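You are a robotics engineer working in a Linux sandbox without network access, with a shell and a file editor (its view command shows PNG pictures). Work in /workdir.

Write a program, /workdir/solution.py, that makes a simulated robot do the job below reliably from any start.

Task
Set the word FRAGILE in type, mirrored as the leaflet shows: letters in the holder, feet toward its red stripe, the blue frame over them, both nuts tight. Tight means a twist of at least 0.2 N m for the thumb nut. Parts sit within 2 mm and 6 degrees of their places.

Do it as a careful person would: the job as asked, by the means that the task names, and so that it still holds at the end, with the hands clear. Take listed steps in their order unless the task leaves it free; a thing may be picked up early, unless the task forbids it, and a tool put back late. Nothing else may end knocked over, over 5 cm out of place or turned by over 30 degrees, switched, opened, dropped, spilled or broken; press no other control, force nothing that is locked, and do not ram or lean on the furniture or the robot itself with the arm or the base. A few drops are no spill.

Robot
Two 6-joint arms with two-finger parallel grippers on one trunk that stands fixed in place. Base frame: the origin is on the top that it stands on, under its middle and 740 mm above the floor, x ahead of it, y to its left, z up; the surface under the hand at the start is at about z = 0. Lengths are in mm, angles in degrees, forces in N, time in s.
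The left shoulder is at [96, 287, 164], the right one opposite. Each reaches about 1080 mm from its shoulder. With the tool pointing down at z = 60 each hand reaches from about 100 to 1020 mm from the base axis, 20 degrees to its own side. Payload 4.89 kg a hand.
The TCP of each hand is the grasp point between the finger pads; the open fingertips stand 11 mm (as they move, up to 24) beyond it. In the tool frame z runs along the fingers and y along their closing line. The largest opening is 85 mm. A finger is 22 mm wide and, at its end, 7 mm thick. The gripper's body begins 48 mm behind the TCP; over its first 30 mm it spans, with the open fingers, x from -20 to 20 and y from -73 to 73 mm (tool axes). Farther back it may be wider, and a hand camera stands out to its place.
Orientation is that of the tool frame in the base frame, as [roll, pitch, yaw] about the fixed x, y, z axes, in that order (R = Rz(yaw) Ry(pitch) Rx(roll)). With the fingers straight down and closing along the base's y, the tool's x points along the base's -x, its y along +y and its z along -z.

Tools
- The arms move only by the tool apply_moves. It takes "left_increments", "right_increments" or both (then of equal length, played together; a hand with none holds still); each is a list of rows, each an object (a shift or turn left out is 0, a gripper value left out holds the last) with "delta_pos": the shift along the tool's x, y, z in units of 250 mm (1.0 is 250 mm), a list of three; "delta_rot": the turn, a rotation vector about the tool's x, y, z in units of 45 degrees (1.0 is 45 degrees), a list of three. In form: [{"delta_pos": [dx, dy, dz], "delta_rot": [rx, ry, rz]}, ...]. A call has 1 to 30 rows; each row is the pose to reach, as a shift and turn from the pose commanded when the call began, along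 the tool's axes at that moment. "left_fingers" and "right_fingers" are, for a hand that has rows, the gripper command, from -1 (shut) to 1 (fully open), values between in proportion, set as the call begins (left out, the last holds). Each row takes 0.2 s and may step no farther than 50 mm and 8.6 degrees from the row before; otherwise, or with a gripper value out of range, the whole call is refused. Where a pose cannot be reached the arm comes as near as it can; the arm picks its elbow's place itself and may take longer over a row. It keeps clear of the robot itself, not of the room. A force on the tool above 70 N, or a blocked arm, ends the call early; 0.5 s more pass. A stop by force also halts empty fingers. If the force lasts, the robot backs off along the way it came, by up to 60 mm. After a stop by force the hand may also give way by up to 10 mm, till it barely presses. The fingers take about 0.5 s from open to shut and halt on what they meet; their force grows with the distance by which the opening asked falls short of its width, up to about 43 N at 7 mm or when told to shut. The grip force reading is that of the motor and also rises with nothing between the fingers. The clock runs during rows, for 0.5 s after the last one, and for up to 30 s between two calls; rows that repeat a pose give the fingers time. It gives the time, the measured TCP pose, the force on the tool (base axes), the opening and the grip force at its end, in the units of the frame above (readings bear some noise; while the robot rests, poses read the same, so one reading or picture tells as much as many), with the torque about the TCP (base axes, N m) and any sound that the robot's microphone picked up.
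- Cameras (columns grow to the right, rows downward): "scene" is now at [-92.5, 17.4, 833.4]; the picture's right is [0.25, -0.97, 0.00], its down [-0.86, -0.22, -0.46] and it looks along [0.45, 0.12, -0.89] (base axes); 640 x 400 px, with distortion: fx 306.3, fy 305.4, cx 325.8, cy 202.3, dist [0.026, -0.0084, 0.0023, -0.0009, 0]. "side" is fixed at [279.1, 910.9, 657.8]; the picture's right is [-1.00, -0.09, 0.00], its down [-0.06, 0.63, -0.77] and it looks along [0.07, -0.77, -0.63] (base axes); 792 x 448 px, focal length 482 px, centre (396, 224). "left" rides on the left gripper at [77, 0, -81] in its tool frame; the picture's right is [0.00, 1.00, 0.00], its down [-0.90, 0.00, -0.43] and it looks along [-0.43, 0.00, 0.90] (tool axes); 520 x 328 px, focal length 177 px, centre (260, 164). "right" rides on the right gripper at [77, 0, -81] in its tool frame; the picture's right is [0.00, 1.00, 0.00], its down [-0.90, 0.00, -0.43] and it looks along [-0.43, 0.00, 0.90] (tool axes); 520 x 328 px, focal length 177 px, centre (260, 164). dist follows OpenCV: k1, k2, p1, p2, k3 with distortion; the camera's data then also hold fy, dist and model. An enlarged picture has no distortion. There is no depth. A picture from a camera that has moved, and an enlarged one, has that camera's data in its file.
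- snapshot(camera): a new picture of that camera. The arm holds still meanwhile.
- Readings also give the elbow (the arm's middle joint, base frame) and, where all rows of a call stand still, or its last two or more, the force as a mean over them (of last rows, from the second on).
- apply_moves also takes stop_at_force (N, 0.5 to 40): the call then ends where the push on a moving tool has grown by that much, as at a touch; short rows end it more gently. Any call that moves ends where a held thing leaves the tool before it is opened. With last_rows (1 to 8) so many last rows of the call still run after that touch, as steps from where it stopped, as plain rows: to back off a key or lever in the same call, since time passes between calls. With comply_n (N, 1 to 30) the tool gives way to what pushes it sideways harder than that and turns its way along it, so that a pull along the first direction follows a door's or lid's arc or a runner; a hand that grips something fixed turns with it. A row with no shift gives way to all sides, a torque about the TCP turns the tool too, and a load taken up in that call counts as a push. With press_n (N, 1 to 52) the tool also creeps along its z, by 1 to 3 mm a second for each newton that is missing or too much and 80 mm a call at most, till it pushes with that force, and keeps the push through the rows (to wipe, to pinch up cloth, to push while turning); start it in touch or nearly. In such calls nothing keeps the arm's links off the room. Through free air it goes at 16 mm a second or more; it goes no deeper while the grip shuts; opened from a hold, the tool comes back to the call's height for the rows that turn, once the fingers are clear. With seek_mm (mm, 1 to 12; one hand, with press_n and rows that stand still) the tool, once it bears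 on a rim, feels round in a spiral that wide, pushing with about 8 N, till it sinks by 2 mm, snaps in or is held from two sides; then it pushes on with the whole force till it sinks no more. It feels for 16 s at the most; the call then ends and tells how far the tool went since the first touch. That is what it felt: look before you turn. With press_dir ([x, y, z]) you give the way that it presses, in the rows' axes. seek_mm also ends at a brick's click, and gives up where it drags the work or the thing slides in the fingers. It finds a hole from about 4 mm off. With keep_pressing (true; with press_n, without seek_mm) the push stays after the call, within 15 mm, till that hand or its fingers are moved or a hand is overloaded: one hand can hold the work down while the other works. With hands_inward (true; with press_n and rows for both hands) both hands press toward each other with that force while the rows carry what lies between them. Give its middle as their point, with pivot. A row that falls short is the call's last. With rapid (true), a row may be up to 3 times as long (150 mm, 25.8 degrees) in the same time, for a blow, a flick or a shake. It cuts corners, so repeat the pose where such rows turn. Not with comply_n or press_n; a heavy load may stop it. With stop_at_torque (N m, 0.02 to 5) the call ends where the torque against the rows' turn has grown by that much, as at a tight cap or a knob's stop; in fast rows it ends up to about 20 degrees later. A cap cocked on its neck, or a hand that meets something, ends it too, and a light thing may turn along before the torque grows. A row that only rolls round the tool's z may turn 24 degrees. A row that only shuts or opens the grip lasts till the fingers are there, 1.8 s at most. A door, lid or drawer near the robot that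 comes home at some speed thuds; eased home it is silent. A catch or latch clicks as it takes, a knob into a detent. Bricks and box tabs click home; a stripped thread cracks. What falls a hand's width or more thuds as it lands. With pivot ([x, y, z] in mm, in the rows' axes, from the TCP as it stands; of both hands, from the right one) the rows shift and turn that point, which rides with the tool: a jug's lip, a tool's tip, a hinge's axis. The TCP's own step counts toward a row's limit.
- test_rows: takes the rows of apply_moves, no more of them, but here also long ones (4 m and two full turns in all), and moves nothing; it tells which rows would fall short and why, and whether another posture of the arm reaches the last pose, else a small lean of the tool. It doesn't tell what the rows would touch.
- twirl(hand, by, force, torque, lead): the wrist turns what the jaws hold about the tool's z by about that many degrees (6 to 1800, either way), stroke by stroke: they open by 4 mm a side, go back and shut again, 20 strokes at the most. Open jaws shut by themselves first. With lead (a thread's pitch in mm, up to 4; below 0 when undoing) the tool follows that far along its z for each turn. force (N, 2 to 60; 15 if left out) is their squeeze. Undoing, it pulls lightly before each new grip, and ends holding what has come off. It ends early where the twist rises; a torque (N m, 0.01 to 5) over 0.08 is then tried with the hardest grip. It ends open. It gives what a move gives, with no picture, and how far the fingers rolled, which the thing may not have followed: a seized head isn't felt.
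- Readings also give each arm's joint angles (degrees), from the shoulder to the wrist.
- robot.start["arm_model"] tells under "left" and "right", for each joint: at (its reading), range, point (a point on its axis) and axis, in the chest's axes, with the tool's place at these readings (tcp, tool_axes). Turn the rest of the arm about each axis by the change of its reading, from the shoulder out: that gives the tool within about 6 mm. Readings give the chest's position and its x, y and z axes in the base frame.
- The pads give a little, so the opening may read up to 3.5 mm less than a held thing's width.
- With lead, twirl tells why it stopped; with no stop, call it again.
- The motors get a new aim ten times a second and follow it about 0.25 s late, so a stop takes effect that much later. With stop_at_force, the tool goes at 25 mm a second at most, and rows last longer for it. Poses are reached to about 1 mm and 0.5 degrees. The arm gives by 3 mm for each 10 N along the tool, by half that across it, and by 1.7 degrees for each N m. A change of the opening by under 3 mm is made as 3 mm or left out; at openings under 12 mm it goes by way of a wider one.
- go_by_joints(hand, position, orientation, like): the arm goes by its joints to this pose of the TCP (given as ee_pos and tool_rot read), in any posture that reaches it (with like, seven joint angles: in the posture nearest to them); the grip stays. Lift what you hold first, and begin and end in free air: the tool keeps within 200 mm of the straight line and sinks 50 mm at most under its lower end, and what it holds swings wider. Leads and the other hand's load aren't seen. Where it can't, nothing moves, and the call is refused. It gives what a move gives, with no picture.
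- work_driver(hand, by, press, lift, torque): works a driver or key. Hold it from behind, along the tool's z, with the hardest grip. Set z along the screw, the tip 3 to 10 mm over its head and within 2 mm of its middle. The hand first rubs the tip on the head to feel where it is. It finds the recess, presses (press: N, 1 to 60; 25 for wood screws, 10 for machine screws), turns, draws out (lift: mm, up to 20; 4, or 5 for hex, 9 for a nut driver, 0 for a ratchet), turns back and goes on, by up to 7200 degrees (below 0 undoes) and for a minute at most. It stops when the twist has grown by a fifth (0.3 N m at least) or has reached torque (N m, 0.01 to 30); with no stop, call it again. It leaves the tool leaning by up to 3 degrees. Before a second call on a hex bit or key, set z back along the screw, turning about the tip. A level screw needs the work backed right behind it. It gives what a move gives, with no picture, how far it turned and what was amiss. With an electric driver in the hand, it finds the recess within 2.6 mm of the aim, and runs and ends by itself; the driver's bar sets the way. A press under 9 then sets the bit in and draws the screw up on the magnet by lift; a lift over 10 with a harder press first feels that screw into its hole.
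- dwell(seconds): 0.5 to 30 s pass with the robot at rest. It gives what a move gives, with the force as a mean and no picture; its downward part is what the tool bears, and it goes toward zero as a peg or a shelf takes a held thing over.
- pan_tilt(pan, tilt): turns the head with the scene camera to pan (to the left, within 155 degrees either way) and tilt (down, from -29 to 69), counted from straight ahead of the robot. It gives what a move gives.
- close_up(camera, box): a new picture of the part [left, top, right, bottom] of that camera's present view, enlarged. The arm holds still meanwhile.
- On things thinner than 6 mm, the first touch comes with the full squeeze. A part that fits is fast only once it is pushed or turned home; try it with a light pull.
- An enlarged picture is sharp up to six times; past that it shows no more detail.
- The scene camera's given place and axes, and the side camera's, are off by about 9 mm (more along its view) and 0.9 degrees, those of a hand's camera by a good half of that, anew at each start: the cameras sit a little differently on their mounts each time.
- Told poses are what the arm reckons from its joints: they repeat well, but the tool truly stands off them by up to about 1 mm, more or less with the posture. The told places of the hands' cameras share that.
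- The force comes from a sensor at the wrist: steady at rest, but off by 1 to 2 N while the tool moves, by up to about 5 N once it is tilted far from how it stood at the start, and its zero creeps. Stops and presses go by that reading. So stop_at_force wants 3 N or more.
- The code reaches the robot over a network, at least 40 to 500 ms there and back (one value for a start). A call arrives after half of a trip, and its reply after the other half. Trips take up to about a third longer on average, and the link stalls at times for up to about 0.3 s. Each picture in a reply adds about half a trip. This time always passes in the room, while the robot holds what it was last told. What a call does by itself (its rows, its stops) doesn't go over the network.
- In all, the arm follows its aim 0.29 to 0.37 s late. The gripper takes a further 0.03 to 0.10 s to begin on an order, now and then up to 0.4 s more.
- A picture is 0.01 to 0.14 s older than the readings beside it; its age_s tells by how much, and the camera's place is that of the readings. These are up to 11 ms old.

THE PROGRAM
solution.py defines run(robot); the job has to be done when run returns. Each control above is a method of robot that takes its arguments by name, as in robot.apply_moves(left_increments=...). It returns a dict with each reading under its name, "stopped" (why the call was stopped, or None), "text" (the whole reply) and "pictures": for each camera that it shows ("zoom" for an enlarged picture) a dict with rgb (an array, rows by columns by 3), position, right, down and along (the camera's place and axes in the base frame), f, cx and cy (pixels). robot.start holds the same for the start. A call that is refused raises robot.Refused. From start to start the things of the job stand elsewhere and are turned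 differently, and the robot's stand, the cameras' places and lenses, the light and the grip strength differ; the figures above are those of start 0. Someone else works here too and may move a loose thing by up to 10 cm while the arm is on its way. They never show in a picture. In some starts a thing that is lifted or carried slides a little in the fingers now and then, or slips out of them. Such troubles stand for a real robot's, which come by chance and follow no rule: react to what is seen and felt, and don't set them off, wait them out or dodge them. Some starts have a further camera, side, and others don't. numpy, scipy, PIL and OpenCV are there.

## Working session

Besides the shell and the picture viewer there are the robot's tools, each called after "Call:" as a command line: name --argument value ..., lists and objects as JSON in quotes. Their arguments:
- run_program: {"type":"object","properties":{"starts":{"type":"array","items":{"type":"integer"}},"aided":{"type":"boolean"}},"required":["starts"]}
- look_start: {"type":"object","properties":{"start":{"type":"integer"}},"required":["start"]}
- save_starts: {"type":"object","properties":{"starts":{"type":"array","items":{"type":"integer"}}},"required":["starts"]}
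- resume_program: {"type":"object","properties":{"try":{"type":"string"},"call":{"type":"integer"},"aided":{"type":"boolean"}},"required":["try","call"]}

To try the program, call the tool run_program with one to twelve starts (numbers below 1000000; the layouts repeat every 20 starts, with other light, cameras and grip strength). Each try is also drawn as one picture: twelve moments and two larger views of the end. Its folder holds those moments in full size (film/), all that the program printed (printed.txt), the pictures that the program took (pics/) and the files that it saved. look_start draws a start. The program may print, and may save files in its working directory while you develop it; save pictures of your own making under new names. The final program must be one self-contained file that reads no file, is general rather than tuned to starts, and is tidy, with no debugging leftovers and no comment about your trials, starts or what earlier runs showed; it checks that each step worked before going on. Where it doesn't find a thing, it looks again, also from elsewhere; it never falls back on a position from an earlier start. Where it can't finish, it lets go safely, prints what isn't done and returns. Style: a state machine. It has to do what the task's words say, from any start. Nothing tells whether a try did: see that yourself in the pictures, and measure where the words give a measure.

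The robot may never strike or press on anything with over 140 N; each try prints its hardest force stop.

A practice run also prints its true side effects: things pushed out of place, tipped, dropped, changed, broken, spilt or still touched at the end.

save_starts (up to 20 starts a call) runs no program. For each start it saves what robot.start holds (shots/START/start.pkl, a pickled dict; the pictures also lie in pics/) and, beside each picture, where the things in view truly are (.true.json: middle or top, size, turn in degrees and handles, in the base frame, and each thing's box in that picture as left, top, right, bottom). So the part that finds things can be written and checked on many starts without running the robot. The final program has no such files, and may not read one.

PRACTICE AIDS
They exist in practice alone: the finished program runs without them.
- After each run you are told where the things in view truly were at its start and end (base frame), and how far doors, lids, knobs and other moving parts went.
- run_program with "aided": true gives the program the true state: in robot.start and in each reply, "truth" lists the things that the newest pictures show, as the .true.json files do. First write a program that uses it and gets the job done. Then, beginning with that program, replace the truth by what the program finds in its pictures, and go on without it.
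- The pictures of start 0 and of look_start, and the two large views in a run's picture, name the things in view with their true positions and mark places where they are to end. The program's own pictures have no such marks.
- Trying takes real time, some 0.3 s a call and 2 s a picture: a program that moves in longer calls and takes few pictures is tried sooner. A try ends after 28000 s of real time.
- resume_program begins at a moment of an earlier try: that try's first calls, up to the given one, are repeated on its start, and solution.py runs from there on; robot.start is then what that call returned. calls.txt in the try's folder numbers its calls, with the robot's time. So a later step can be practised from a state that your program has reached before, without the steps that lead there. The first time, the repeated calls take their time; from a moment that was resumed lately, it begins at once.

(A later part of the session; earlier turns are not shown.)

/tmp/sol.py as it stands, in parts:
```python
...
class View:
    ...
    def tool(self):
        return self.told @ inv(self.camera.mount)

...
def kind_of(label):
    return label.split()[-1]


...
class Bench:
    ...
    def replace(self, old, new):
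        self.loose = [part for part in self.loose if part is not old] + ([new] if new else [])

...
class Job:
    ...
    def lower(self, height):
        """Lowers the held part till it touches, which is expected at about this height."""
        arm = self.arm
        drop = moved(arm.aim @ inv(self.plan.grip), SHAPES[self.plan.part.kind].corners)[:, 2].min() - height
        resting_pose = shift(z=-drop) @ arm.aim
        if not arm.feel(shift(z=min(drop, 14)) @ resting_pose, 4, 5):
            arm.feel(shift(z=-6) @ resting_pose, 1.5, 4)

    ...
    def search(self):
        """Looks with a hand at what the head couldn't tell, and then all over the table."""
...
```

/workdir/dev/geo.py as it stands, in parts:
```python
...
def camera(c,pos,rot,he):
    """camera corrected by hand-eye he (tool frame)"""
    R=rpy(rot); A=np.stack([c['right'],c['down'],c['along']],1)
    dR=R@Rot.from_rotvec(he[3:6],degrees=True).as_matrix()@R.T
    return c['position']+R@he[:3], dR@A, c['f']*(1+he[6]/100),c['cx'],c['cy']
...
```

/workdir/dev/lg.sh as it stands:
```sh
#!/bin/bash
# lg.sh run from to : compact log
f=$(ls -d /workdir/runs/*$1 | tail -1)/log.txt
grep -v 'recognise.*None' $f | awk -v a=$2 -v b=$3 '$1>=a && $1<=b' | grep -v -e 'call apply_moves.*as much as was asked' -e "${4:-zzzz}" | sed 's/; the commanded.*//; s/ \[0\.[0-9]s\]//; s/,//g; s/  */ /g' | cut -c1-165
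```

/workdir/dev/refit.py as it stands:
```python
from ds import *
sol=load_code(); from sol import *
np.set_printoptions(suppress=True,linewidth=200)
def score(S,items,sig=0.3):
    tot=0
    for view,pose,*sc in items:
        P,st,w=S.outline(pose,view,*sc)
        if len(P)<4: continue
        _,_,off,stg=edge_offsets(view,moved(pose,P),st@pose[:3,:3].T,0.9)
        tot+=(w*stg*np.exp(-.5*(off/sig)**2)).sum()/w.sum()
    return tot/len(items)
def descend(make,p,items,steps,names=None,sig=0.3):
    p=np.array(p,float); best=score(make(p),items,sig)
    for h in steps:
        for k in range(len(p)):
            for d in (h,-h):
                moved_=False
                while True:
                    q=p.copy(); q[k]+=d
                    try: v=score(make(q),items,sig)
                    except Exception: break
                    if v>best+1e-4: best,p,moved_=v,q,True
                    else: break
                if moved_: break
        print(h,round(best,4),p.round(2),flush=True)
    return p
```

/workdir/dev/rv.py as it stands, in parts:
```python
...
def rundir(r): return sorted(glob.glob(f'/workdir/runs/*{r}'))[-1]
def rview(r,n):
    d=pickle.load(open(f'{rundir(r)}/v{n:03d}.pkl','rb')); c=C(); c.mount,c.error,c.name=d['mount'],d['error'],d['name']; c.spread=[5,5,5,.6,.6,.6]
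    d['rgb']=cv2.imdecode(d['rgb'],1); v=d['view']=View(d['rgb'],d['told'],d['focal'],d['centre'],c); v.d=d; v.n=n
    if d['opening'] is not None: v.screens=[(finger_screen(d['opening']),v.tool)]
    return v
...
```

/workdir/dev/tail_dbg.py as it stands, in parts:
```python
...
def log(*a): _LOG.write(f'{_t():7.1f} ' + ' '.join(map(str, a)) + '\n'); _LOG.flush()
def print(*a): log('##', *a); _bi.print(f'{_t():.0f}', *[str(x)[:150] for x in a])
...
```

```bash
cd /workdir/dev; export OMP_NUM_THREADS=1; grep -h sound ../runs/019_*/log.txt | head; ./lg.sh 019_start160 215 250 set_fingers; cat > t28.py <<'EOF'
# in-hand bias against the truth: held part minus holder, in the tool frame
from rv import *
import re
rows={}
for r in sys.argv[1:]:
    L=open(rundir(r)+'/log.txt').read().splitlines(); lab=None; out=[]
    for a,b in zip(L,L[1:]):
        m=re.search(r' ALIGN (.*)',a)
        if m: lab=m[1]
        m=re.search(r'see_held v(\d+) (\[.*?\])',a); h=re.search(r'see_holder v(\d+) (\[.*?\])',b)
        if not(m and h): continue
        v=rview(r,int(m[1])); T={x['name']:x for x in v.d['truth'] or []}; k=kind_of(lab)
        p,q=np.array(eval(m[2])),np.array(eval(h[2]))
        c=[x for x in v.d['truth'] or [] if x['name']=={'frame':'clamp frame','nut':'thumb nut'}.get(k,f'letter {k.lower()} type') and x['centre'][2]>55]
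        if not c or 'type holder' not in T: continue
        mid={'frame':4,'nut':6.5}.get(k,18)
        e=p[:3]+mid*Z-c[0]['centre']; eh=q[:3]+20*Z-T['type holder']['centre']
        R=v.tool[:3,:3]; row=np.r_[e@R,eh@R,(e-eh)@R]
        rows.setdefault((k if k in('frame','nut') else 'letter',r,v.camera.name),[]).append(row)
tot={}
for k in sorted(rows):
    a=np.array(rows[k]); print(k,len(a),a.mean(0).round(1),a[:,6:].std(0).round(1)); tot.setdefault(k[0],[]).append(a.mean(0))
for k in tot: print(k,np.mean(tot[k],0).round(2),np.std(tot[k],0).round(2))
EOF
python t28.py 019_start160 019_start163 019_start164 019_start169 018_start140 018_start141 018_start142 018_start150
```

```text
 215.1 feel False to [445.8 405.5 44.2 -91.9 167.1] at [446.3 405.2 44.0 -92.1 166.9] F [-0.7 -0.1 0. ]
 216.8 CARRY A
 226.3 travel left [309.3 97.8 106.2 76.2 180.0] True
 226.3 ALIGN A
 226.3 see_held v40 [308.7 97.0 64.8 76.2 0.5] sh 0.94 slid [-0.5 -0. 3.4] 0.3d
 226.3 see_holder v40 [303.7 75.0 1.6 76.1 0.2] sh 0.69
 228.1 see_held v41 [309.5 97.6 67.7 76.2 0.1] sh 0.95 slid [-0.7 -0.1 3.6] 0.4d
 228.1 see_holder v41 [303.7 75.9 2.1 76.1 0.1] sh 0.64
 229.8 see_held v42 [309.8 99.2 68.1 76.2 0.1] sh 0.95 slid [-0.7 -0.1 3.5] 0.3d
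 229.8 see_holder v42 [304.3 76.9 2.1 76.1 0.1] sh 0.64
 229.8 INSERT A
 233.2 feel False to [310.7 101.9 67.5 76.0 179.5] at [310.4 102.1 67.7 75.8 179.6] F [0.8 0.4 0.4]
 235.5 feel True to [310.7 101.9 55.0 76.0 179.5] at [311.0 102.1 61.8 75.8 179.6] F [ 0.9 -0.4 1.3]
 237.5 ## retry A
 237.5 ALIGN A
 237.5 see_held v43 [310.2 100.2 68.6 75.7 0.1] sh 0.93 slid [-0.8 -0.1 3.6] 0.3d
 237.5 see_holder v43 [303.0 72.6 -0.1 76.2 0.1] sh 0.77
 239.9 see_held v44 [307.7 94.9 67.2 76.2 0.0] sh 0.94 slid [-0.8 -0.1 3.7] 0.4d
 239.9 see_holder v44 [302.7 72.4 -0.1 76.2 0.1] sh 0.77
 239.9 INSERT A
 243.2 feel False to [309.9 98.0 65.7 76.4 179.8] at [309.7 97.5 66.0 76.3 179.6] F [ 0.5 -0.1 0. ]
 246.1 feel True to [309.9 98.0 53.2 76.4 179.8] at [309.8 97.4 55.7 76.2 179.3] F [-0.5 0.4 1. ]
 249.4 CHECK A
 249.4 see_holder v45 [303.0 72.8 0.1 76.2 0.2] sh 0.79
 249.4 seated A [45] [24.0 -0.3 13.9 0.1 0.4] sh 0.78
 249.4 CHOOSE A
 249.4 best R right R cost 3.2 w 24.8 grasp [278.9 375.2 44.2 -54.4 180.0] goal [314.4 119.5 14.0 76.2 0.0]
 249.4 INSPECT Traceback (most recent call last):
  File "/workdir/dev/t28.py", line 12, in <module>
    v=rview(r,int(m[1])); T={x['name']:x for x in v.d['truth'] or []}; k=kind_of(lab)
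                                                  ~~~^^^^^^^^^
KeyError: 'truth'
```

```bash
cd /workdir/dev; export OMP_NUM_THREADS=1; python t28.py 019_start160 019_start163 019_start164 019_start169
```

```text
('frame', '019_start160', 'right') 3 [-1.2  0.2  0.8 -0.9  0.4 -0.1 -0.3 -0.3  0.9] [0.1 0.2 0.6]
('frame', '019_start163', 'right') 2 [-1.4 -0.3  0.9 -0.7 -0.   0.1 -0.7 -0.3  0.8] [0.1 0.1 0.3]
('frame', '019_start164', 'left') 2 [-1.4 -0.   0.6 -1.3  0.1 -1.3 -0.1 -0.1  1.9] [0.1 0.3 0.4]
('frame', '019_start169', 'left') 1 [-0.8  1.1  1.8  0.5  1.   0.8 -1.2  0.1  1. ] [0. 0. 0.]
('letter', '019_start160', 'left') 11 [-1.9 -0.1  0.1 -0.5 -0.4 -0.7 -1.4  0.3  0.8] [1.3 0.3 0.9]
('letter', '019_start160', 'right') 4 [-1.8  0.5  0.8 -0.5  0.4 -0.8 -1.3  0.2  1.6] [0.3 0.3 0.4]
('letter', '019_start163', 'left') 7 [-0.9 -0.6  0.9 -0.3 -0.7  0.3 -0.6  0.   0.6] [0.2 0.5 0.2]
('letter', '019_start163', 'right') 5 [ 0.7 -0.5  0.6  1.7 -1.   0.1 -1.   0.4  0.4] [0.3 0.3 0.4]
('letter', '019_start164', 'left') 3 [-1.9  0.1  0.5 -1.4  0.1 -1.2 -0.5 -0.   1.7] [0.2 0.2 0.5]
('letter', '019_start164', 'right') 5 [-1.2  0.6  0.9 -0.3  0.5  0.2 -0.9  0.   0.8] [0.4 0.4 0.2]
('letter', '019_start169', 'left') 4 [-0.3  0.7  0.9  0.8  0.7 -0.4 -1.1 -0.1  1.3] [0.4 0.2 0.1]
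('letter', '019_start169', 'right') 9 [-1.   0.2  0.5 -0.5  0.5 -0.3 -0.5 -0.3  0.8] [0.4 0.4 0.6]
('nut', '019_start160', 'left') 3 [-1.1 -0.3 -0.1 -0.9 -0.1 -0.5 -0.2 -0.2  0.3] [0.3 0.3 0.2]
('nut', '019_start163', 'left') 4 [ 0.2 -0.   0.6 -0.1  0.   0.5  0.3 -0.1  0. ] [0.1 0.2 0.6]
('nut', '019_start164', 'left') 1 [-0.6  0.2 -0.5 -0.8 -0.1 -0.6  0.3  0.3  0.1] [0. 0. 0.]
('nut', '019_start164', 'right') 6 [-0.5  0.9  0.5 -0.2  0.6  0.2 -0.2  0.2  0.3] [0.6 0.4 1.3]
('nut', '019_start169', 'left') 3 [ 0.9  0.9  0.7  1.9  1.  -0.6 -1.1 -0.1  1.3] [0.1 0.1 0.3]
frame [-1.19  0.24  1.02 -0.6   0.4  -0.12 -0.59 -0.16  1.14] [0.27 0.54 0.46 0.65 0.41 0.75 0.4  0.15 0.45]
letter [-1.05  0.1   0.66 -0.14  0.03 -0.34 -0.91  0.07  1.  ] [0.83 0.46 0.26 0.88 0.58 0.51 0.33 0.21 0.45]
nut [-0.21  0.33  0.23 -0.03  0.29 -0.18 -0.18  0.04  0.41] [0.67 0.47 0.47 1.03 0.44 0.49 0.49 0.2  0.47]
```

```bash
cd /workdir/dev; cat > ins.py <<'EOF'
# insertion heights and side forces
import sys,re,glob,numpy as np
for r in sys.argv[1:]:
  for d in sorted(glob.glob(f'/workdir/runs/*{r}*')):
    L=open(d+'/log.txt').read().splitlines(); out=[]
    for i,a in enumerate(L):
        m=re.search(r'\d INSERT (.*)',a)
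        if not m: continue
        f=[x for x in L[i+1:i+6] if ' feel ' in x][:2]
        if len(f)<2 or 'True' in f[0]: out.append(m[1]+':early'); continue
        to,at=[np.array(eval(x)) for x in re.findall(r'(\[[^\]]*,[^\]]*\])',f[1])[:2]]
        out.append(f"{m[1].split()[-1]}:{at[2]-to[2]-2.5:.1f}/{np.hypot(*(at-to)[:2]):.1f}")
    print(d[-8:],' '.join(out))
EOF
python ins.py 019_; tail -25 ../runs/019_start160/calls.txt; grep -n twirl ../runs/019_start160/calls.txt
```

```text
start160 E:-0.9/0.4 F:-0.2/0.3 L:-0.7/0.7 G:-0.7/0.5 A:4.3/0.4 A:0.0/0.6 R:-1.6/1.4 I:-1.3/0.5 frame:-1.2/0.6 nut:5.8/0.3 nut:6.1/0.1
start163 G:-0.3/0.3 F:-0.5/0.3 L:-0.3/0.4 E:-0.1/0.3 I:-0.5/0.9 R:-0.2/0.1 A:0.4/0.3 frame:-0.7/0.4 nut:5.4/0.6 nut:7.2/0.2
start164 A:-0.4/0.4 I:-0.1/0.4 R:-1.7/0.5 F:-0.5/0.2 G:-1.0/0.4 L:-2.4/0.7 E:-1.7/0.9 frame:-1.0/0.4 nut:5.1/0.5 nut:12.3/0.5 first nut:early first nut:early first nut:early nut:4.0/0.1
start169 F:-0.6/0.4 L:0.7/0.3 R:-1.1/0.9 G:-1.5/0.6 A:-1.3/0.9 E:-1.4/1.2 I:-1.1/1.0 frame:-0.5/0.7 nut:4.2/0.3
522 1217.1 s close_up
523 1219.3 s test_rows
524 1224.3 s apply_moves
525 1225.6 s apply_moves
526 1225.9 s close_up
527 1235.4 s test_rows
528 1238.4 s apply_moves
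529 1240.1 s apply_moves
530 1240.4 s close_up
531 1243.7 s apply_moves
532 1256.1 s twirl
533 1257.6 s apply_moves
534 1259.3 s apply_moves
535 1259.6 s close_up
536 1260.3 s test_rows
537 1263.9 s apply_moves
538 1264.2 s close_up
539 1266.5 s test_rows
540 1271.5 s apply_moves
541 1273.0 s apply_moves
542 1273.2 s close_up
543 1278.0 s apply_moves
544 1283.0 s apply_moves
545 1288.0 s apply_moves
546 1291.0 s apply_moves
291:291 545.2 s twirl
293:293 609.6 s twirl
295:295 646.4 s twirl
336:336 727.5 s twirl
377:377 809.9 s twirl
418:418 894.9 s twirl
446:446 998.8 s twirl
448:448 1063.6 s twirl
450:450 1098.5 s twirl
491:491 1176.6 s twirl
532:532 1256.1 s twirl
```

```bash
cd /workdir; cat > solution.py <<'EOF'
import numpy as np
def run(robot):
    H='left'
    def nut():
        r=robot.snapshot(camera='scene'); r2=robot.snapshot(camera=H)
        return [(t['name'][:5],t['centre'],t['yaw'],t['tilt']) for t in r['truth']+r2['truth'] if ('nut' in t['name'] and t['centre'][2]>25) or 'holder' in t['name']][:2]
    def mv(p=(0,0,0),r=(0,0,0),n=1,hold=2,**k):
        rows=[{'delta_pos':[x*min(i+1,n)/n/250 for x in p],'delta_rot':[x*min(i+1,n)/n/45 for x in r]} for i in range(n+hold)]
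        return robot.apply_moves(left_increments=rows,**k)
    def show(tag,r): print(tag,r['stopped'],r[H+'_ee_pos'],r[H+'_tool_rot'],r[H+'_moment'],r[H+'_wrist_force'],r[H+'_width'],nut())
    def tw(**k):
        r=robot.twirl(hand=H,**k); print(k,[l for l in r['text'].splitlines() if not l.startswith(('left_','right_','chest','head'))]); show('',r); return r
    show('start',robot.start); print(robot.start['text'][:200],robot.start['text'][-300:])
    show('grip',mv(left_fingers=-1))
    for k in range(7): show('tighten',mv(r=(0,0,0.6),hold=3))
    show('open',mv(left_fingers=36/42.5-1))
    show('grip',mv(left_fingers=-1))
    for k in range(6): show('loosen',mv(r=(0,0,-0.6),hold=3))
    show('open',mv(left_fingers=36/42.5-1))
    for k in range(4):
        r=tw(by=-1800,lead=-1)
        if r[H+'_width']<28: break
    show('shut',mv(left_fingers=-1))
    show('up',mv(p=(0,0,-10),n=2))
    show('tilt',mv(r=(0,7,0),pivot=[0,0,27]))
    show('down',mv(p=(-1.7,0,14),n=10,stop_at_force=5))
    for k in range(4):
        r=tw(by=1800,lead=1,torque=0.35)
        if r['stopped']: break
    for t in (0.5,0.7,1.0,1.5,2.2): tw(by=180,lead=1,torque=t)
EOF
```

```text
(no output)
```

Call:
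resume_program --try "019_start160" --call 295 --aided true

```text
start 160: the program ran to its end; ended at 1058 s after 98 calls; force stops 0; side effects: st nut1 is still touched; picture: runs/020_start160/film.png
truly, at the start (base frame, mm): type holder middle [304.0, 74.0, 20.0], turned 76.0 degrees; letter g type middle [347.0, 538.0, 18.0], turned -1.0 degrees; letter e type middle [400.0, -16.0, 18.0], turned 86.0 degrees; letter i type middle [328.0, 423.0, 24.0], turned -85.0 degrees; letter r type middle [279.0, 375.0, 24.0], turned 126.0 degrees; letter f type middle [428.0, 220.0, 18.0], turned 146.0 degrees; letter l type middle [199.0, 170.0, 18.0], turned 34.0 degrees; letter a type middle [441.0, 406.0, 21.0], turned -91.0 degrees; clamp frame middle [328.0, -135.0, 22.0], turned 0.0 degrees; thumb nut middle [288.0, -220.0, 13.0], turned 90.0 degrees; thumb nut middle [339.0, -230.0, 13.0], turned 9.0 degrees; type leaflet middle [573.0, 90.0, 133.0], turned -90.0 degrees; clamp board middle [328.0, -175.0, 9.0], turned -90.0 degrees; letter p type middle [388.0, 307.0, 24.0], turned -88.0 degrees; type board middle [328.0, 365.0, 3.0], turned -90.0 degrees; letter t type middle [268.0, 423.0, 24.0], turned -93.0 degrees
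truly, at the end (base frame, mm): type holder middle [302.0, 74.0, 20.0], turned 75.0 degrees; letter g type middle [302.0, 74.0, 32.0], turned 75.0 degrees; letter e type middle [283.0, 5.0, 32.0], turned 75.0 degrees; letter i type middle [295.0, 51.0, 32.0], turned -105.0 degrees; letter r type middle [314.0, 120.0, 32.0], turned 75.0 degrees; letter l type middle [290.0, 28.0, 32.0], turned 75.0 degrees; letter a type middle [308.0, 98.0, 32.0], turned 75.0 degrees; clamp frame middle [302.0, 75.0, 27.0], turned 75.0 degrees; thumb nut middle [270.0, -45.0, 39.0], turned -37.0 degrees; thumb nut middle [339.0, -230.0, 13.0], turned 9.0 degrees; clamp board middle [328.0, -175.0, 9.0], turned -90.0 degrees; type leaflet middle [573.0, 90.0, 133.0], turned -90.0 degrees; letter p type middle [388.0, 307.0, 24.0], turned -88.0 degrees; type board middle [328.0, 365.0, 3.0], turned -90.0 degrees
9.9, -42.0, 67.0] [174.4, -3.6, -17.4] [0.01, 0.1, -0.01] [0.8, -0.2, 0.1] 36.5 [('type ', [302.0, 74.0, 20.0], 75.0, 0), ('thumb', [271.0, -45.0, 41.0], 140.0, 0)]
{'by': 1800, 'lead': 1, 'torque': 0.35} ['time_s: 1038.4', 'fingers rolled: 900.0', 'strokes: 6']
 None [271.3, -42.3, 65.3] [174.6, -3.1, -17.3] [-0.04, 0.0, -0.02] [0.1, 0.0, -0.6] 36.5 [('type ', [302.0, 74.0, 20.0], 75.0, 0), ('thumb', [271.0, -45.0, 39.0], -40.0, 0)]
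{'by': 1800, 'lead': 1, 'torque': 0.35} ['time_s: 1040.7', 'fingers rolled: 0.0', 'strokes: 0', 'stopped: the grip shut on nothing']
 the grip shut on nothing [271.4, -41.4, 69.6] [174.6, -3.1, -17.3] [-0.17, 0.08, -0.02] [0.5, 0.9, 1.1] 0.0 [('type ', [302.0, 74.0, 20.0], 75.0, 0), ('thumb', [270.0, -45.0, 39.0], -37.0, 0)]
{'by': 180, 'lead': 1, 'torque': 0.5} ['time_s: 1044.1', 'fingers rolled: 0.0', 'strokes: 0', 'stopped: the jaws are shut, and hold nothing']
 the jaws are shut, and hold nothing [271.5, -41.4, 69.6] [174.6, -3.1, -17.3] [-0.13, 0.15, -0.03] [0.7, 1.1, 0.7] 0.0 [('type ', [302.0, 74.0, 20.0], 75.0, 0), ('thumb', [270.0, -45.0, 39.0], -37.0, 0)]
{'by': 180, 'lead': 1, 'torque': 0.7} ['time_s: 1047.3', 'fingers rolled: 0.0', 'strokes: 0', 'stopped: the jaws are shut, and hold nothing']
 the jaws are shut, and hold nothing [271.5, -41.4, 69.6] [174.6, -3.1, -17.3] [-0.15, 0.13, -0.04] [0.7, 1.2, 0.6] 0.0 [('type ', [302.0, 74.0, 20.0], 75.0, 0), ('thumb', [270.0, -45.0, 39.0], -37.0, 0)]
{'by': 180, 'lead': 1, 'torque': 1.0} ['time_s: 1050.7', 'fingers rolled: 0.0', 'strokes: 0', 'stopped: the jaws are shut, and hold nothing']
 the jaws are shut, and hold nothing [271.5, -41.4, 69.6] [174.6, -3.1, -17.3] [-0.17, 0.12, -0.04] [0.6, 1.2, 0.7] 0.0 [('type ', [302.0, 74.0, 20.0], 75.0, 0), ('thumb', [270.0, -45.0, 39.0], -37.0, 0)]
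{'by': 180, 'lead': 1, 'torque': 1.5} ['time_s: 1054.0', 'fingers rolled: 0.0', 'strokes: 0', 'stopped: the jaws are shut, and hold nothing']
 the jaws are shut, and hold nothing [271.5, -41.4, 69.6] [174.6, -3.1, -17.3] [-0.16, 0.12, -0.03] [0.7, 1.2, 0.7] 0.0 [('type ', [302.0, 74.0, 20.0], 75.0, 0), ('thumb', [270.0, -45.0, 39.0], -37.0, 0)]
{'by': 180, 'lead': 1, 'torque': 2.2} ['time_s: 1057.3', 'fingers rolled: 0.0', 'strokes: 0', 'stopped: the jaws are shut, and hold nothing']
 the jaws are shut, and hold nothing [271.5, -41.4, 69.6] [174.6, -3.1, -17.3] [-0.19, 0.14, -0.04] [0.8, 1.5, 0.8] 0.0 [('type ', [302.0, 74.0, 20.0], 75.0, 0), ('thumb', [270.0, -45.0, 39.0], -37.0, 0)]
```

```bash
cd /workdir; cut -c1-250 runs/020_start160/printed.txt | head -42
```

```text
start the twist at the wrist rose to the torque asked for [272.7, -45.5, 60.3] [-179.9, -0.2, 109.3] [-0.09, 0.18, -0.01] [1.3, 0.6, -0.3] 35.9 [('type ', [303.0, 74.0, 20.0], 76.0, 0), ('thumb', [273.0, -45.0, 38.0], 86.0, 0)]
time_s: 646.4
left_ee_pos: [272.7, -45.5, 60.3]
left_tool_rot: [-179.9, -0.2, 109.3]
left_wrist_force: [1.3, 0.6, -0.3]
left_mean force: [1.1, 0.71, -0.15]
left_moment: [-0.09, 0.18, -0.01]
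left_width 150.0, -15.2, 0.0, 101.1, 85.9, 90.0, 0.2]
right_elbow: [160.1, -369.9, 574.0]
chest position: [-0.1, -0.0, 164.2]
chest axes: [[1.0, 0.0, 0.0], [0.0, 1.0, 0.0], [0.0, 0.0, 1.0]]
head pan, tilt: [0.0, 62.0]
fingers rolled: 262.0
strokes: 4
stopped: the twist at the wrist rose to the torque asked for
grip None [272.7, -45.5, 60.3] [180.0, -0.2, 109.2] [0.01, -0.07, -0.1] [1.4, 0.2, -0.3] 24.0 [('type ', [303.0, 74.0, 20.0], 76.0, 0), ('thumb', [273.0, -45.0, 38.0], 86.0, 0)]
tighten None [272.7, -45.5, 60.3] [-180.0, -0.2, 108.9] [0.03, -0.02, 0.04] [1.3, 0.0, 0.1] 24.0 [('type ', [303.0, 74.0, 20.0], 76.0, 0), ('thumb', [273.0, -45.0, 38.0], 86.0, 0)]
tighten None [272.6, -45.5, 60.3] [179.9, -0.2, 108.3] [-0.13, -0.07, 0.07] [0.7, 0.4, 0.1] 24.0 [('type ', [303.0, 74.0, 20.0], 76.0, 0), ('thumb', [273.0, -45.0, 38.0], 86.0, 0)]
tighten None [272.6, -45.4, 60.3] [179.9, -0.2, 107.8] [-0.12, 0.3, 0.27] [1.5, 1.1, 0.3] 24.0 [('type ', [303.0, 74.0, 20.0], 76.0, 0), ('thumb', [273.0, -45.0, 38.0], 86.0, 0)]
tighten None [272.6, -45.4, 60.3] [179.9, -0.2, 107.1] [-0.22, 0.11, 0.19] [-0.6, 1.7, 0.7] 24.0 [('type ', [303.0, 74.0, 20.0], 76.0, 0), ('thumb', [273.0, -45.0, 38.0], 85.0, 0)]
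tighten None [272.6, -45.4, 60.3] [179.9, -0.2, 106.7] [-0.04, -0.05, 0.18] [1.8, -0.5, 0.1] 24.0 [('type ', [303.0, 74.0, 20.0], 76.0, 0), ('thumb', [273.0, -45.0, 38.0], 85.0, 0)]
tighten None [272.6, -45.4, 60.2] [179.9, -0.2, 106.1] [-0.08, 0.0, 0.31] [2.0, -0.6, -0.1] 24.0 [('type ', [303.0, 74.0, 20.0], 76.0, 0), ('thumb', [273.0, -45.0, 38.0], 85.0, 0)]
tighten None [272.6, -45.4, 60.2] [179.9, -0.2, 105.4] [-0.16, -0.16, 0.17] [0.4, 0.8, 0.2] 24.0 [('type ', [303.0, 74.0, 20.0], 76.0, 0), ('thumb', [273.0, -45.0, 38.0], 84.0, 0)]
open None [272.6, -45.4, 60.1] [180.0, -0.2, 105.0] [-0.14, 0.16, -0.02] [1.0, 1.0, 0.4] 35.9 [('type ', [303.0, 74.0, 20.0], 76.0, 0), ('thumb', [273.0, -45.0, 38.0], 84.0, 0)]
grip None [272.5, -45.3, 60.2] [180.0, -0.2, 105.0] [-0.14, 0.18, 0.03] [0.7, 0.9, 0.7] 24.0 [('type ', [303.0, 74.0, 20.0], 76.0, 0), ('thumb', [273.0, -45.0, 38.0], 84.0, 0)]
loosen None [272.6, -45.3, 60.2] [-180.0, -0.2, 105.5] [-0.08, 0.19, -0.11] [0.7, 0.8, 1.0] 24.0 [('type ', [303.0, 74.0, 20.0], 76.0, 0), ('thumb', [273.0, -45.0, 38.0], 84.0, 0)]
loosen None [272.6, -45.3, 60.1] [-179.9, -0.2, 106.0] [-0.08, 0.19, -0.03] [1.7, 0.8, 0.1] 24.0 [('type ', [303.0, 74.0, 20.0], 76.0, 0), ('thumb', [273.0, -45.0, 38.0], 84.0, 0)]
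loosen None [272.6, -45.3, 60.1] [-179.9, -0.3, 106.6] [-0.19, 0.01, -0.18] [-0.1, 1.4, 1.0] 24.0 [('type ', [303.0, 74.0, 20.0], 76.0, 0), ('thumb', [273.0, -45.0, 38.0], 84.0, 0)]
loosen None [272.6, -45.3, 60.1] [-179.8, -0.3, 107.1] [-0.01, -0.13, -0.16] [1.4, -0.4, -0.1] 24.0 [('type ', [303.0, 74.0, 20.0], 76.0, 0), ('thumb', [273.0, -45.0, 38.0], 85.0, 0)]
loosen None [272.6, -45.3, 60.0] [-179.8, -0.3, 107.6] [-0.18, -0.04, -0.21] [0.2, 0.7, 0.1] 24.0 [('type ', [303.0, 74.0, 20.0], 76.0, 0), ('thumb', [273.0, -45.0, 38.0], 85.0, 0)]
loosen None [272.6, -45.3, 60.0] [-179.8, -0.3, 108.4] [-0.13, -0.07, -0.29] [0.8, 0.5, 0.1] 24.0 [('type ', [303.0, 74.0, 20.0], 76.0, 0), ('thumb', [273.0, -45.0, 38.0], 85.0, 0)]
open None [272.6, -45.3, 60.0] [-179.9, -0.3, 108.6] [-0.11, 0.08, -0.01] [0.5, 0.7, 0.4] 35.9 [('type ', [303.0, 74.0, 20.0], 76.0, 0), ('thumb', [273.0, -45.0, 38.0], 86.0, 0)]
{'by': -1800, 'lead': -1} ['time_s: 767.5', 'fingers rolled: -891.0', 'strokes: 7']
 None [272.5, -45.3, 62.2] [179.9, -0.8, -78.2] [0.02, 0.04, -0.02] [0.3, -0.2, -0.6] 35.9 [('type ', [303.0, 74.0, 20.0], 76.0, 0), ('thumb', [272.0, -45.0, 40.0], -101.0, 0)]
{'by': -1800, 'lead': -1} ['time_s: 833.6', 'fingers rolled: -720.0', 'strokes: 5']
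 None [271.6, -45.0, 64.2] [-179.6, -0.5, -78.4] [-0.11, 0.03, 0.0] [0.3, 0.7, -0.2] 35.9 [('type ', [302.0, 74.0, 20.0], 76.0, 0), ('thumb', [272.0, -45.0, 42.0], -101.0, 0)]
{'by': -1800, 'lead': -1} ['time_s: 895.5', 'fingers rolled: -720.0', 'strokes: 5', 'stopped: it has come off its thread and is still held']
 it has come off its thread and is still held [271.2, -45.2, 70.6] [-179.5, 0.0, -78.3] [-0.01, 0.01, -0.02] [0.1, 0.0, -0.5] 24.0 [('type ', [302.0, 74.0, 20.0], 76.0, 0), ('thumb', [272.0, -45.0, 49.0], -101.0, 1)]
shut None [271.2, -45.2, 70.5] [-179.5, 0.0, -78.3] [-0.07, 0.04, -0.01] [0.3, 0.4, -0.4] 24.0 [('type ', [302.0, 74.0, 20.0], 76.0, 0), ('thumb', [272.0, -45.0, 49.0], -101.0, 1)]
up None [271.2, -44.9, 80.6] [-179.5, 0.0, -78.3] [-0.09, 0.08, -0.02] [0.6, 0.6, -0.7] 24.0 [('type ', [302.0, 74.0, 20.0], 76.0, 0), ('thumb', [272.0, -45.0, 59.0], -101.0, 1)]
tilt None [271.2, -42.4, 80.2] [-179.5, -6.9, -78.2] [-0.01, 0.1, -0.04] [0.9, -0.1, -0.9] 24.0 [('type ', [302.0, 74.0, 20.0], 76.0, 0), ('thumb', [272.0, -45.0, 58.0], -101.0, 8)]
down stopped in row 12 (left hand): the force on the tool changed by as much as was asked; the commanded pose now lies on the row's line, as far along as the tool got [270.8, -41.9, 66.8] [-179.6, -6.7, -78.2] [0.0, 0.03, -0.01] [-0.2, -0.8, -2.0] 24
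```

```bash
cd /workdir; python - <<'EOF'
s=open('solution.py').read()
s=s[:s.index("    show('start'")]+'''    show('start',robot.start)
    for t in (0.35,0.35,0.5,0.5,0.65,0.8,1.0,1.3,1.7,2.2):
        r=tw(by=180,lead=1,torque=t)
        if t in (0.5,0.8):
            mv(left_fingers=-1)
            for k in range(8):
                mv(r=(0,0,0.7),hold=1); m=[robot.dwell(seconds=0.5)['left_moment'][2] for _ in range(4)]; print(round(np.mean(m),2),end=' ')
            print(nut()); mv(left_fingers=36/42.5-1)
'''
s=s.replace("r[H+'_moment'],r[H+'_wrist_force'],","").replace("r['stopped'],","")
open('solution.py','w').write(s)
EOF
```

```text
(no output)
```

Call:
resume_program --try "019_start160" --call 295 --aided true

```text
start 160: the program ran to its end; ended at 989 s after 164 calls; force stops 0; side effects: none; picture: runs/021_start160/film.png
truly, at the start (base frame, mm): type holder middle [304.0, 74.0, 20.0], turned 76.0 degrees; letter g type middle [347.0, 538.0, 18.0], turned -1.0 degrees; letter e type middle [400.0, -16.0, 18.0], turned 86.0 degrees; letter i type middle [328.0, 423.0, 24.0], turned -85.0 degrees; letter r type middle [279.0, 375.0, 24.0], turned 126.0 degrees; letter f type middle [428.0, 220.0, 18.0], turned 146.0 degrees; letter l type middle [199.0, 170.0, 18.0], turned 34.0 degrees; letter a type middle [441.0, 406.0, 21.0], turned -91.0 degrees; clamp frame middle [328.0, -135.0, 22.0], turned 0.0 degrees; thumb nut middle [288.0, -220.0, 13.0], turned 90.0 degrees; thumb nut middle [339.0, -230.0, 13.0], turned 9.0 degrees; type leaflet middle [573.0, 90.0, 133.0], turned -90.0 degrees; clamp board middle [328.0, -175.0, 9.0], turned -90.0 degrees; letter p type middle [388.0, 307.0, 24.0], turned -88.0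 degrees; type board middle [328.0, 365.0, 3.0], turned -90.0 degrees; letter t type middle [268.0, 423.0, 24.0], turned -93.0 degrees
truly, at the end (base frame, mm): type holder middle [301.0, 74.0, 20.0], turned 75.0 degrees; letter g type middle [301.0, 74.0, 32.0], turned 75.0 degrees; letter e type middle [283.0, 5.0, 32.0], turned 75.0 degrees; letter i type middle [295.0, 51.0, 32.0], turned -105.0 degrees; letter r type middle [314.0, 120.0, 32.0], turned 75.0 degrees; letter f type middle [320.0, 144.0, 32.0], turned 75.0 degrees; letter l type middle [289.0, 28.0, 32.0], turned 75.0 degrees; letter a type middle [308.0, 98.0, 32.0], turned 75.0 degrees; clamp frame middle [301.0, 75.0, 27.0], turned 75.0 degrees; thumb nut middle [270.0, -45.0, 38.0], turned 56.0 degrees; thumb nut middle [339.0, -230.0, 13.0], turned 9.0 degrees; clamp board middle [328.0, -175.0, 9.0], turned -90.0 degrees; type leaflet middle [573.0, 90.0, 133.0], turned -90.0 degrees; letter p type middle [388.0, 307.0, 24.0], turned -88.0 degrees; type board middle [328.0, 365.0, 3.0], turned -90.0 degrees
: the twist at the wrist rose to the torque asked for']
 [272.5, -45.5, 60.2] [-180.0, -0.2, 101.7] 36.5 [('type ', [303.0, 74.0, 20.0], 76.0, 0), ('thumb', [273.0, -45.0, 38.0], 81.0, 0)]
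{'by': 180, 'lead': 1, 'torque': 0.5} ['time_s: 686.2', 'fingers rolled: 0.0', 'strokes: 2', 'stopped: the twist at the wrist rose to the torque asked for']
 [272.3, -45.4, 60.1] [-179.9, -0.2, 98.8] 36.5 [('type ', [303.0, 74.0, 20.0], 76.0, 0), ('thumb', [273.0, -45.0, 38.0], 80.0, 0)]
0.21 0.2 0.2 0.2 0.22 0.23 0.23 0.22 [('type ', [303.0, 74.0, 20.0], 76.0, 0), ('thumb', [273.0, -45.0, 38.0], 74.0, 0)]
{'by': 180, 'lead': 1, 'torque': 0.5} ['time_s: 758.7', 'fingers rolled: 40.0', 'strokes: 2', 'stopped: the twist at the wrist rose to the torque asked for']
 [272.3, -45.1, 59.8] [-179.8, -0.2, 45.3] 36.7 [('type ', [303.0, 74.0, 20.0], 76.0, 0), ('thumb', [272.0, -45.0, 38.0], 72.0, 0)]
0.26 0.26 0.25 0.27 0.25 0.24 0.25 0.26 [('type ', [303.0, 74.0, 20.0], 76.0, 0), ('thumb', [272.0, -45.0, 38.0], 65.0, 0)]
{'by': 180, 'lead': 1, 'torque': 0.65} ['time_s: 835.1', 'fingers rolled: 180.0', 'strokes: 2']
 [271.4, -45.2, 59.1] [-180.0, -0.3, 40.4] 37.3 [('type ', [303.0, 74.0, 20.0], 76.0, 0), ('thumb', [272.0, -45.0, 38.0], 63.0, 0)]
{'by': 180, 'lead': 1, 'torque': 0.8} ['time_s: 855.4', 'fingers rolled: 180.0', 'strokes: 2']
 [271.3, -45.3, 58.4] [-179.9, -0.3, 41.4] 36.5 [('type ', [302.0, 74.0, 20.0], 75.0, 0), ('thumb', [271.0, -45.0, 38.0], 62.0, 0)]
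-0.06 0.01 0.07 0.17 0.18 0.2 0.24 0.29 [('type ', [302.0, 74.0, 20.0], 75.0, 0), ('thumb', [271.0, -45.0, 38.0], 61.0, 0)]
{'by': 180, 'lead': 1, 'torque': 1.0} ['time_s: 931.2', 'fingers rolled: 180.0', 'strokes: 2']
 [271.1, -45.4, 58.5] [-179.7, -0.1, 36.7] 37.3 [('type ', [302.0, 74.0, 20.0], 75.0, 0), ('thumb', [271.0, -45.0, 38.0], 59.0, 0)]
{'by': 180, 'lead': 1, 'torque': 1.3} ['time_s: 950.7', 'fingers rolled: 180.0', 'strokes: 2']
 [270.0, -45.2, 57.8] [-179.6, -0.3, 37.9] 36.5 [('type ', [302.0, 74.0, 20.0], 75.0, 0), ('thumb', [271.0, -45.0, 38.0], 58.0, 0)]
{'by': 180, 'lead': 1, 'torque': 1.7} ['time_s: 969.1', 'fingers rolled: 180.0', 'strokes: 2']
 [270.1, -44.7, 57.5] [-179.7, -0.3, 38.8] 36.5 [('type ', [302.0, 74.0, 20.0], 75.0, 0), ('thumb', [270.0, -45.0, 38.0], 57.0, 0)]
{'by': 180, 'lead': 1, 'torque': 2.2} ['time_s: 987.8', 'fingers rolled: 180.0', 'strokes: 2']
 [269.7, -45.2, 57.1] [-179.7, -0.8, 39.6] 36.7 [('type ', [301.0, 74.0, 20.0], 75.0, 0), ('thumb', [270.0, -45.0, 38.0], 56.0, 0)]
```

```bash
cd /workdir; cut -c1-220 runs/021_start160/printed.txt | head -12
```

```text
start [272.7, -45.5, 60.3] [-179.9, -0.2, 109.3] 35.9 [('type ', [303.0, 74.0, 20.0], 76.0, 0), ('thumb', [273.0, -45.0, 38.0], 86.0, 0)]
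{'by': 180, 'lead': 1, 'torque': 0.35} ['time_s: 659.8', 'fingers rolled: 0.0', 'strokes: 2', 'stopped: the twist at the wrist rose to the torque asked for']
 [272.6, -45.5, 60.2] [-180.0, -0.2, 103.7] 36.5 [('type ', [303.0, 74.0, 20.0], 76.0, 0), ('thumb', [273.0, -45.0, 38.0], 81.0, 0)]
{'by': 180, 'lead': 1, 'torque': 0.35} ['time_s: 673.4', 'fingers rolled: 0.0', 'strokes: 2', 'stopped: the twist at the wrist rose to the torque asked for']
 [272.5, -45.5, 60.2] [-180.0, -0.2, 101.7] 36.5 [('type ', [303.0, 74.0, 20.0], 76.0, 0), ('thumb', [273.0, -45.0, 38.0], 81.0, 0)]
{'by': 180, 'lead': 1, 'torque': 0.5} ['time_s: 686.2', 'fingers rolled: 0.0', 'strokes: 2', 'stopped: the twist at the wrist rose to the torque asked for']
 [272.3, -45.4, 60.1] [-179.9, -0.2, 98.8] 36.5 [('type ', [303.0, 74.0, 20.0], 76.0, 0), ('thumb', [273.0, -45.0, 38.0], 80.0, 0)]
0.21 0.2 0.2 0.2 0.22 0.23 0.23 0.22 [('type ', [303.0, 74.0, 20.0], 76.0, 0), ('thumb', [273.0, -45.0, 38.0], 74.0, 0)]
{'by': 180, 'lead': 1, 'torque': 0.5} ['time_s: 758.7', 'fingers rolled: 40.0', 'strokes: 2', 'stopped: the twist at the wrist rose to the torque asked for']
 [272.3, -45.1, 59.8] [-179.8, -0.2, 45.3] 36.7 [('type ', [303.0, 74.0, 20.0], 76.0, 0), ('thumb', [272.0, -45.0, 38.0], 72.0, 0)]
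0.26 0.26 0.25 0.27 0.25 0.24 0.25 0.26 [('type ', [303.0, 74.0, 20.0], 76.0, 0), ('thumb', [272.0, -45.0, 38.0], 65.0, 0)]
{'by': 180, 'lead': 1, 'torque': 0.65} ['time_s: 835.1', 'fingers rolled: 180.0', 'strokes: 2']
```

```bash
cd /workdir; python - <<'EOF'
s=open('solution.py').read()
s=s[:s.index("    show('start'")]+'''    def M(t=1.0): return robot.dwell(seconds=t)['left_moment'][2]
    print('zero',[M() for _ in range(4)],[M(0.5) for _ in range(4)],[M(3) for _ in range(3)])
    print(mv(left_fingers=-1)['left_gripper_force'])
    for k in range(30):
        r=mv(r=(0,0,4),n=3,hold=0); print(k,r[H+'_tool_rot'][2],r[H+'_moment'][2],M(),M(),r[H+'_width'],[x[2] for x in nut()],'crack' in r['text'])
    mv(left_fingers=36/42.5-1); print('zero',M(),M())
'''
open('solution.py','w').write(s)
EOF
```

```text
(no output)
```

Call:
resume_program --try "019_start160" --call 295 --aided true

```text
start 160: the program ran to its end; ended at 859 s after 165 calls; force stops 0; side effects: none; picture: runs/022_start160/film.png
truly, at the start (base frame, mm): type holder middle [304.0, 74.0, 20.0], turned 76.0 degrees; letter g type middle [347.0, 538.0, 18.0], turned -1.0 degrees; letter e type middle [400.0, -16.0, 18.0], turned 86.0 degrees; letter i type middle [328.0, 423.0, 24.0], turned -85.0 degrees; letter r type middle [279.0, 375.0, 24.0], turned 126.0 degrees; letter f type middle [428.0, 220.0, 18.0], turned 146.0 degrees; letter l type middle [199.0, 170.0, 18.0], turned 34.0 degrees; letter a type middle [441.0, 406.0, 21.0], turned -91.0 degrees; clamp frame middle [328.0, -135.0, 22.0], turned 0.0 degrees; thumb nut middle [288.0, -220.0, 13.0], turned 90.0 degrees; thumb nut middle [339.0, -230.0, 13.0], turned 9.0 degrees; type leaflet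 middle [573.0, 90.0, 133.0], turned -90.0 degrees; clamp board middle [328.0, -175.0, 9.0], turned -90.0 degrees; letter p type middle [388.0, 307.0, 24.0], turned -88.0 degrees; type board middle [328.0, 365.0, 3.0], turned -90.0 degrees; letter t type middle [268.0, 423.0, 24.0], turned -93.0 degrees
truly, at the end (base frame, mm): type holder middle [303.0, 74.0, 20.0], turned 76.0 degrees; letter g type middle [302.0, 74.0, 32.0], turned 76.0 degrees; letter e type middle [285.0, 5.0, 32.0], turned 76.0 degrees; letter i type middle [296.0, 51.0, 32.0], turned -105.0 degrees; letter r type middle [315.0, 120.0, 32.0], turned 76.0 degrees; letter f type middle [320.0, 144.0, 32.0], turned 75.0 degrees; letter l type middle [291.0, 28.0, 32.0], turned 76.0 degrees; letter a type middle [309.0, 97.0, 32.0], turned 76.0 degrees; clamp frame middle [302.0, 75.0, 27.0], turned 75.0 degrees; thumb nut middle [272.0, -45.0, 38.0], turned 67.0 degrees; thumb nut middle [339.0, -230.0, 13.0], turned 9.0 degrees; clamp board middle [328.0, -175.0, 9.0], turned -90.0 degrees; type leaflet middle [573.0, 90.0, 133.0], turned -90.0 degrees; letter p type middle [388.0, 307.0, 24.0], turned -88.0 degrees; type board middle [328.0, 365.0, 3.0], turned -90.0 degrees
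zero [-0.01, -0.02, -0.01, -0.01] [-0.01, -0.02, -0.01, -0.01] [-0.01, -0.01, -0.01]
40.0
0 106.1 0.47 0.08 0.05 24.3 [76.0, 85.0] False
1 102.2 0.52 0.25 0.22 24.3 [76.0, 82.0] False
2 98.2 0.5 0.27 0.19 24.8 [76.0, 80.0] False
3 94.2 0.49 0.2 0.23 25.1 [76.0, 79.0] False
4 90.1 0.47 0.21 0.19 25.1 [76.0, 78.0] False
5 86.0 0.43 0.15 0.16 25.7 [76.0, 77.0] False
6 81.8 0.35 0.16 0.12 25.9 [76.0, 77.0] False
7 77.9 0.23 0.14 0.16 25.9 [76.0, 76.0] False
8 73.8 0.26 0.16 0.11 25.9 [76.0, 76.0] False
9 69.6 0.21 0.11 0.03 25.7 [76.0, 76.0] False
10 65.4 0.11 -0.03 -0.01 25.7 [76.0, 76.0] False
11 61.4 0.03 -0.13 -0.16 25.1 [76.0, 77.0] False
12 57.1 -0.06 -0.1 -0.13 24.3 [76.0, 77.0] False
13 53.9 0.36 0.19 0.12 24.0 [76.0, 77.0] False
14 50.4 0.63 0.32 0.28 24.3 [76.0, 75.0] False
15 46.3 0.58 0.26 0.25 24.8 [76.0, 74.0] False
16 42.2 0.48 0.26 0.19 25.1 [76.0, 73.0] False
17 38.1 0.45 0.2 0.23 25.7 [76.0, 72.0] False
18 33.4 0.21 0.1 0.09 25.7 [76.0, 71.0] False
19 29.8 0.34 0.24 0.1 25.9 [76.0, 71.0] False
20 25.9 0.31 0.08 0.04 25.9 [76.0, 70.0] False
21 21.5 0.23 0.03 -0.02 25.9 [76.0, 70.0] False
22 17.5 0.15 -0.01 -0.04 25.7 [76.0, 70.0] False
23 13.4 0.11 -0.02 -0.07 25.1 [76.0, 70.0] False
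24 9.4 0.01 -0.08 -0.07 24.8 [76.0, 71.0] False
25 5.3 0.04 -0.12 -0.14 24.3 [76.0, 71.0] False
26 1.8 0.32 0.06 0.27 24.0 [76.0, 70.0] False
27 -1.7 0.68 0.42 0.33 24.3 [76.0, 69.0] False
28 -5.7 0.43 0.35 0.16 24.8 [76.0, 68.0] False
29 -9.8 0.44 0.23 0.03 25.1 [76.0, 67.0] False
zero -0.02 -0.01
```

```bash
cd /workdir; python - <<'EOF'
s=open('solution.py').read()
s=s[:s.index("    print('zero'")]+'''    mv(left_fingers=-1)
    for k in range(20):
        r=mv(r=(0,0,3.5),n=30,hold=0); m=[M(0.5) for _ in range(4)]; print(k,r[H+'_tool_rot'][2],r[H+'_moment'][2],m,r[H+'_width'],[x[2] for x in nut()],'crack' in r['text'])
        if k==5: print('wait',[M(3) for _ in range(6)],[x[2] for x in nut()])
    mv(left_fingers=36/42.5-1); print('zero',M(),M())
'''
open('solution.py','w').write(s)
EOF
```

```text
(no output)
```

Call:
resume_program --try "019_start160" --call 295 --aided true

```text
start 160: the program ran to its end; ended at 939 s after 152 calls; force stops 0; side effects: none; picture: runs/023_start160/film.png
truly, at the start (base frame, mm): type holder middle [304.0, 74.0, 20.0], turned 76.0 degrees; letter g type middle [347.0, 538.0, 18.0], turned -1.0 degrees; letter e type middle [400.0, -16.0, 18.0], turned 86.0 degrees; letter i type middle [328.0, 423.0, 24.0], turned -85.0 degrees; letter r type middle [279.0, 375.0, 24.0], turned 126.0 degrees; letter f type middle [428.0, 220.0, 18.0], turned 146.0 degrees; letter l type middle [199.0, 170.0, 18.0], turned 34.0 degrees; letter a type middle [441.0, 406.0, 21.0], turned -91.0 degrees; clamp frame middle [328.0, -135.0, 22.0], turned 0.0 degrees; thumb nut middle [288.0, -220.0, 13.0], turned 90.0 degrees; thumb nut middle [339.0, -230.0, 13.0], turned 9.0 degrees; type leaflet middle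 [573.0, 90.0, 133.0], turned -90.0 degrees; clamp board middle [328.0, -175.0, 9.0], turned -90.0 degrees; letter p type middle [388.0, 307.0, 24.0], turned -88.0 degrees; type board middle [328.0, 365.0, 3.0], turned -90.0 degrees; letter t type middle [268.0, 423.0, 24.0], turned -93.0 degrees
truly, at the end (base frame, mm): type holder middle [303.0, 74.0, 20.0], turned 76.0 degrees; letter g type middle [303.0, 74.0, 32.0], turned 76.0 degrees; letter e type middle [285.0, 5.0, 32.0], turned 76.0 degrees; letter i type middle [296.0, 50.0, 32.0], turned -105.0 degrees; letter r type middle [315.0, 120.0, 32.0], turned 76.0 degrees; letter f type middle [321.0, 144.0, 32.0], turned 75.0 degrees; letter l type middle [291.0, 28.0, 32.0], turned 76.0 degrees; letter a type middle [309.0, 97.0, 32.0], turned 76.0 degrees; clamp frame middle [303.0, 75.0, 27.0], turned 75.0 degrees; thumb nut middle [272.0, -45.0, 38.0], turned 45.0 degrees; thumb nut middle [339.0, -230.0, 13.0], turned 9.0 degrees; clamp board middle [328.0, -175.0, 9.0], turned -90.0 degrees; type leaflet middle [573.0, 90.0, 133.0], turned -90.0 degrees; letter p type middle [388.0, 307.0, 24.0], turned -88.0 degrees; type board middle [328.0, 365.0, 3.0], turned -90.0 degrees
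0 106.3 0.34 [0.07, 0.25, 0.05, 0.2] 24.0 [76.0, 84.0] False
1 103.0 0.48 [0.23, 0.21, 0.26, 0.1] 24.3 [76.0, 82.0] False
2 99.5 0.3 [0.25, 0.15, 0.17, 0.25] 24.3 [76.0, 79.0] False
3 96.0 0.44 [0.3, 0.19, 0.2, 0.2] 24.3 [76.0, 76.0] False
4 92.5 0.4 [0.24, 0.22, 0.2, 0.22] 24.3 [76.0, 72.0] False
5 89.1 0.33 [0.24, 0.22, 0.27, 0.28] 24.3 [76.0, 69.0] False
wait [0.24, 0.21, 0.21, 0.29, 0.2, 0.21] [76.0, 68.0]
6 85.6 0.44 [0.31, 0.3, 0.23, 0.18] 24.3 [76.0, 65.0] False
7 82.1 0.34 [0.25, 0.27, 0.32, 0.28] 24.3 [76.0, 62.0] False
8 78.5 0.47 [0.32, 0.28, 0.27, 0.27] 24.3 [76.0, 59.0] False
9 75.0 0.55 [0.34, 0.32, 0.28, 0.28] 24.8 [76.0, 56.0] False
10 71.7 0.45 [0.33, 0.3, 0.29, 0.28] 24.8 [76.0, 54.0] False
11 68.0 0.42 [0.31, 0.29, 0.3, 0.3] 24.8 [76.0, 52.0] False
12 64.4 0.43 [0.32, 0.28, 0.28, 0.27] 25.1 [76.0, 50.0] False
13 61.0 0.41 [0.28, 0.26, 0.28, 0.29] 25.1 [76.0, 48.0] False
14 57.5 0.42 [0.26, 0.24, 0.21, 0.21] 25.7 [76.0, 47.0] False
15 54.0 0.37 [0.26, 0.21, 0.19, 0.16] 25.7 [76.0, 46.0] False
16 50.3 0.27 [0.2, 0.14, 0.13, 0.11] 25.9 [76.0, 45.0] False
17 46.9 0.29 [0.3, 0.22, 0.12, 0.1] 25.9 [76.0, 45.0] False
18 43.0 0.19 [0.16, 0.06, 0.02, -0.01] 25.9 [76.0, 45.0] False
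19 39.5 0.21 [0.07, -0.05, -0.05, -0.06] 25.7 [76.0, 45.0] False
zero 0.02 0.0
```

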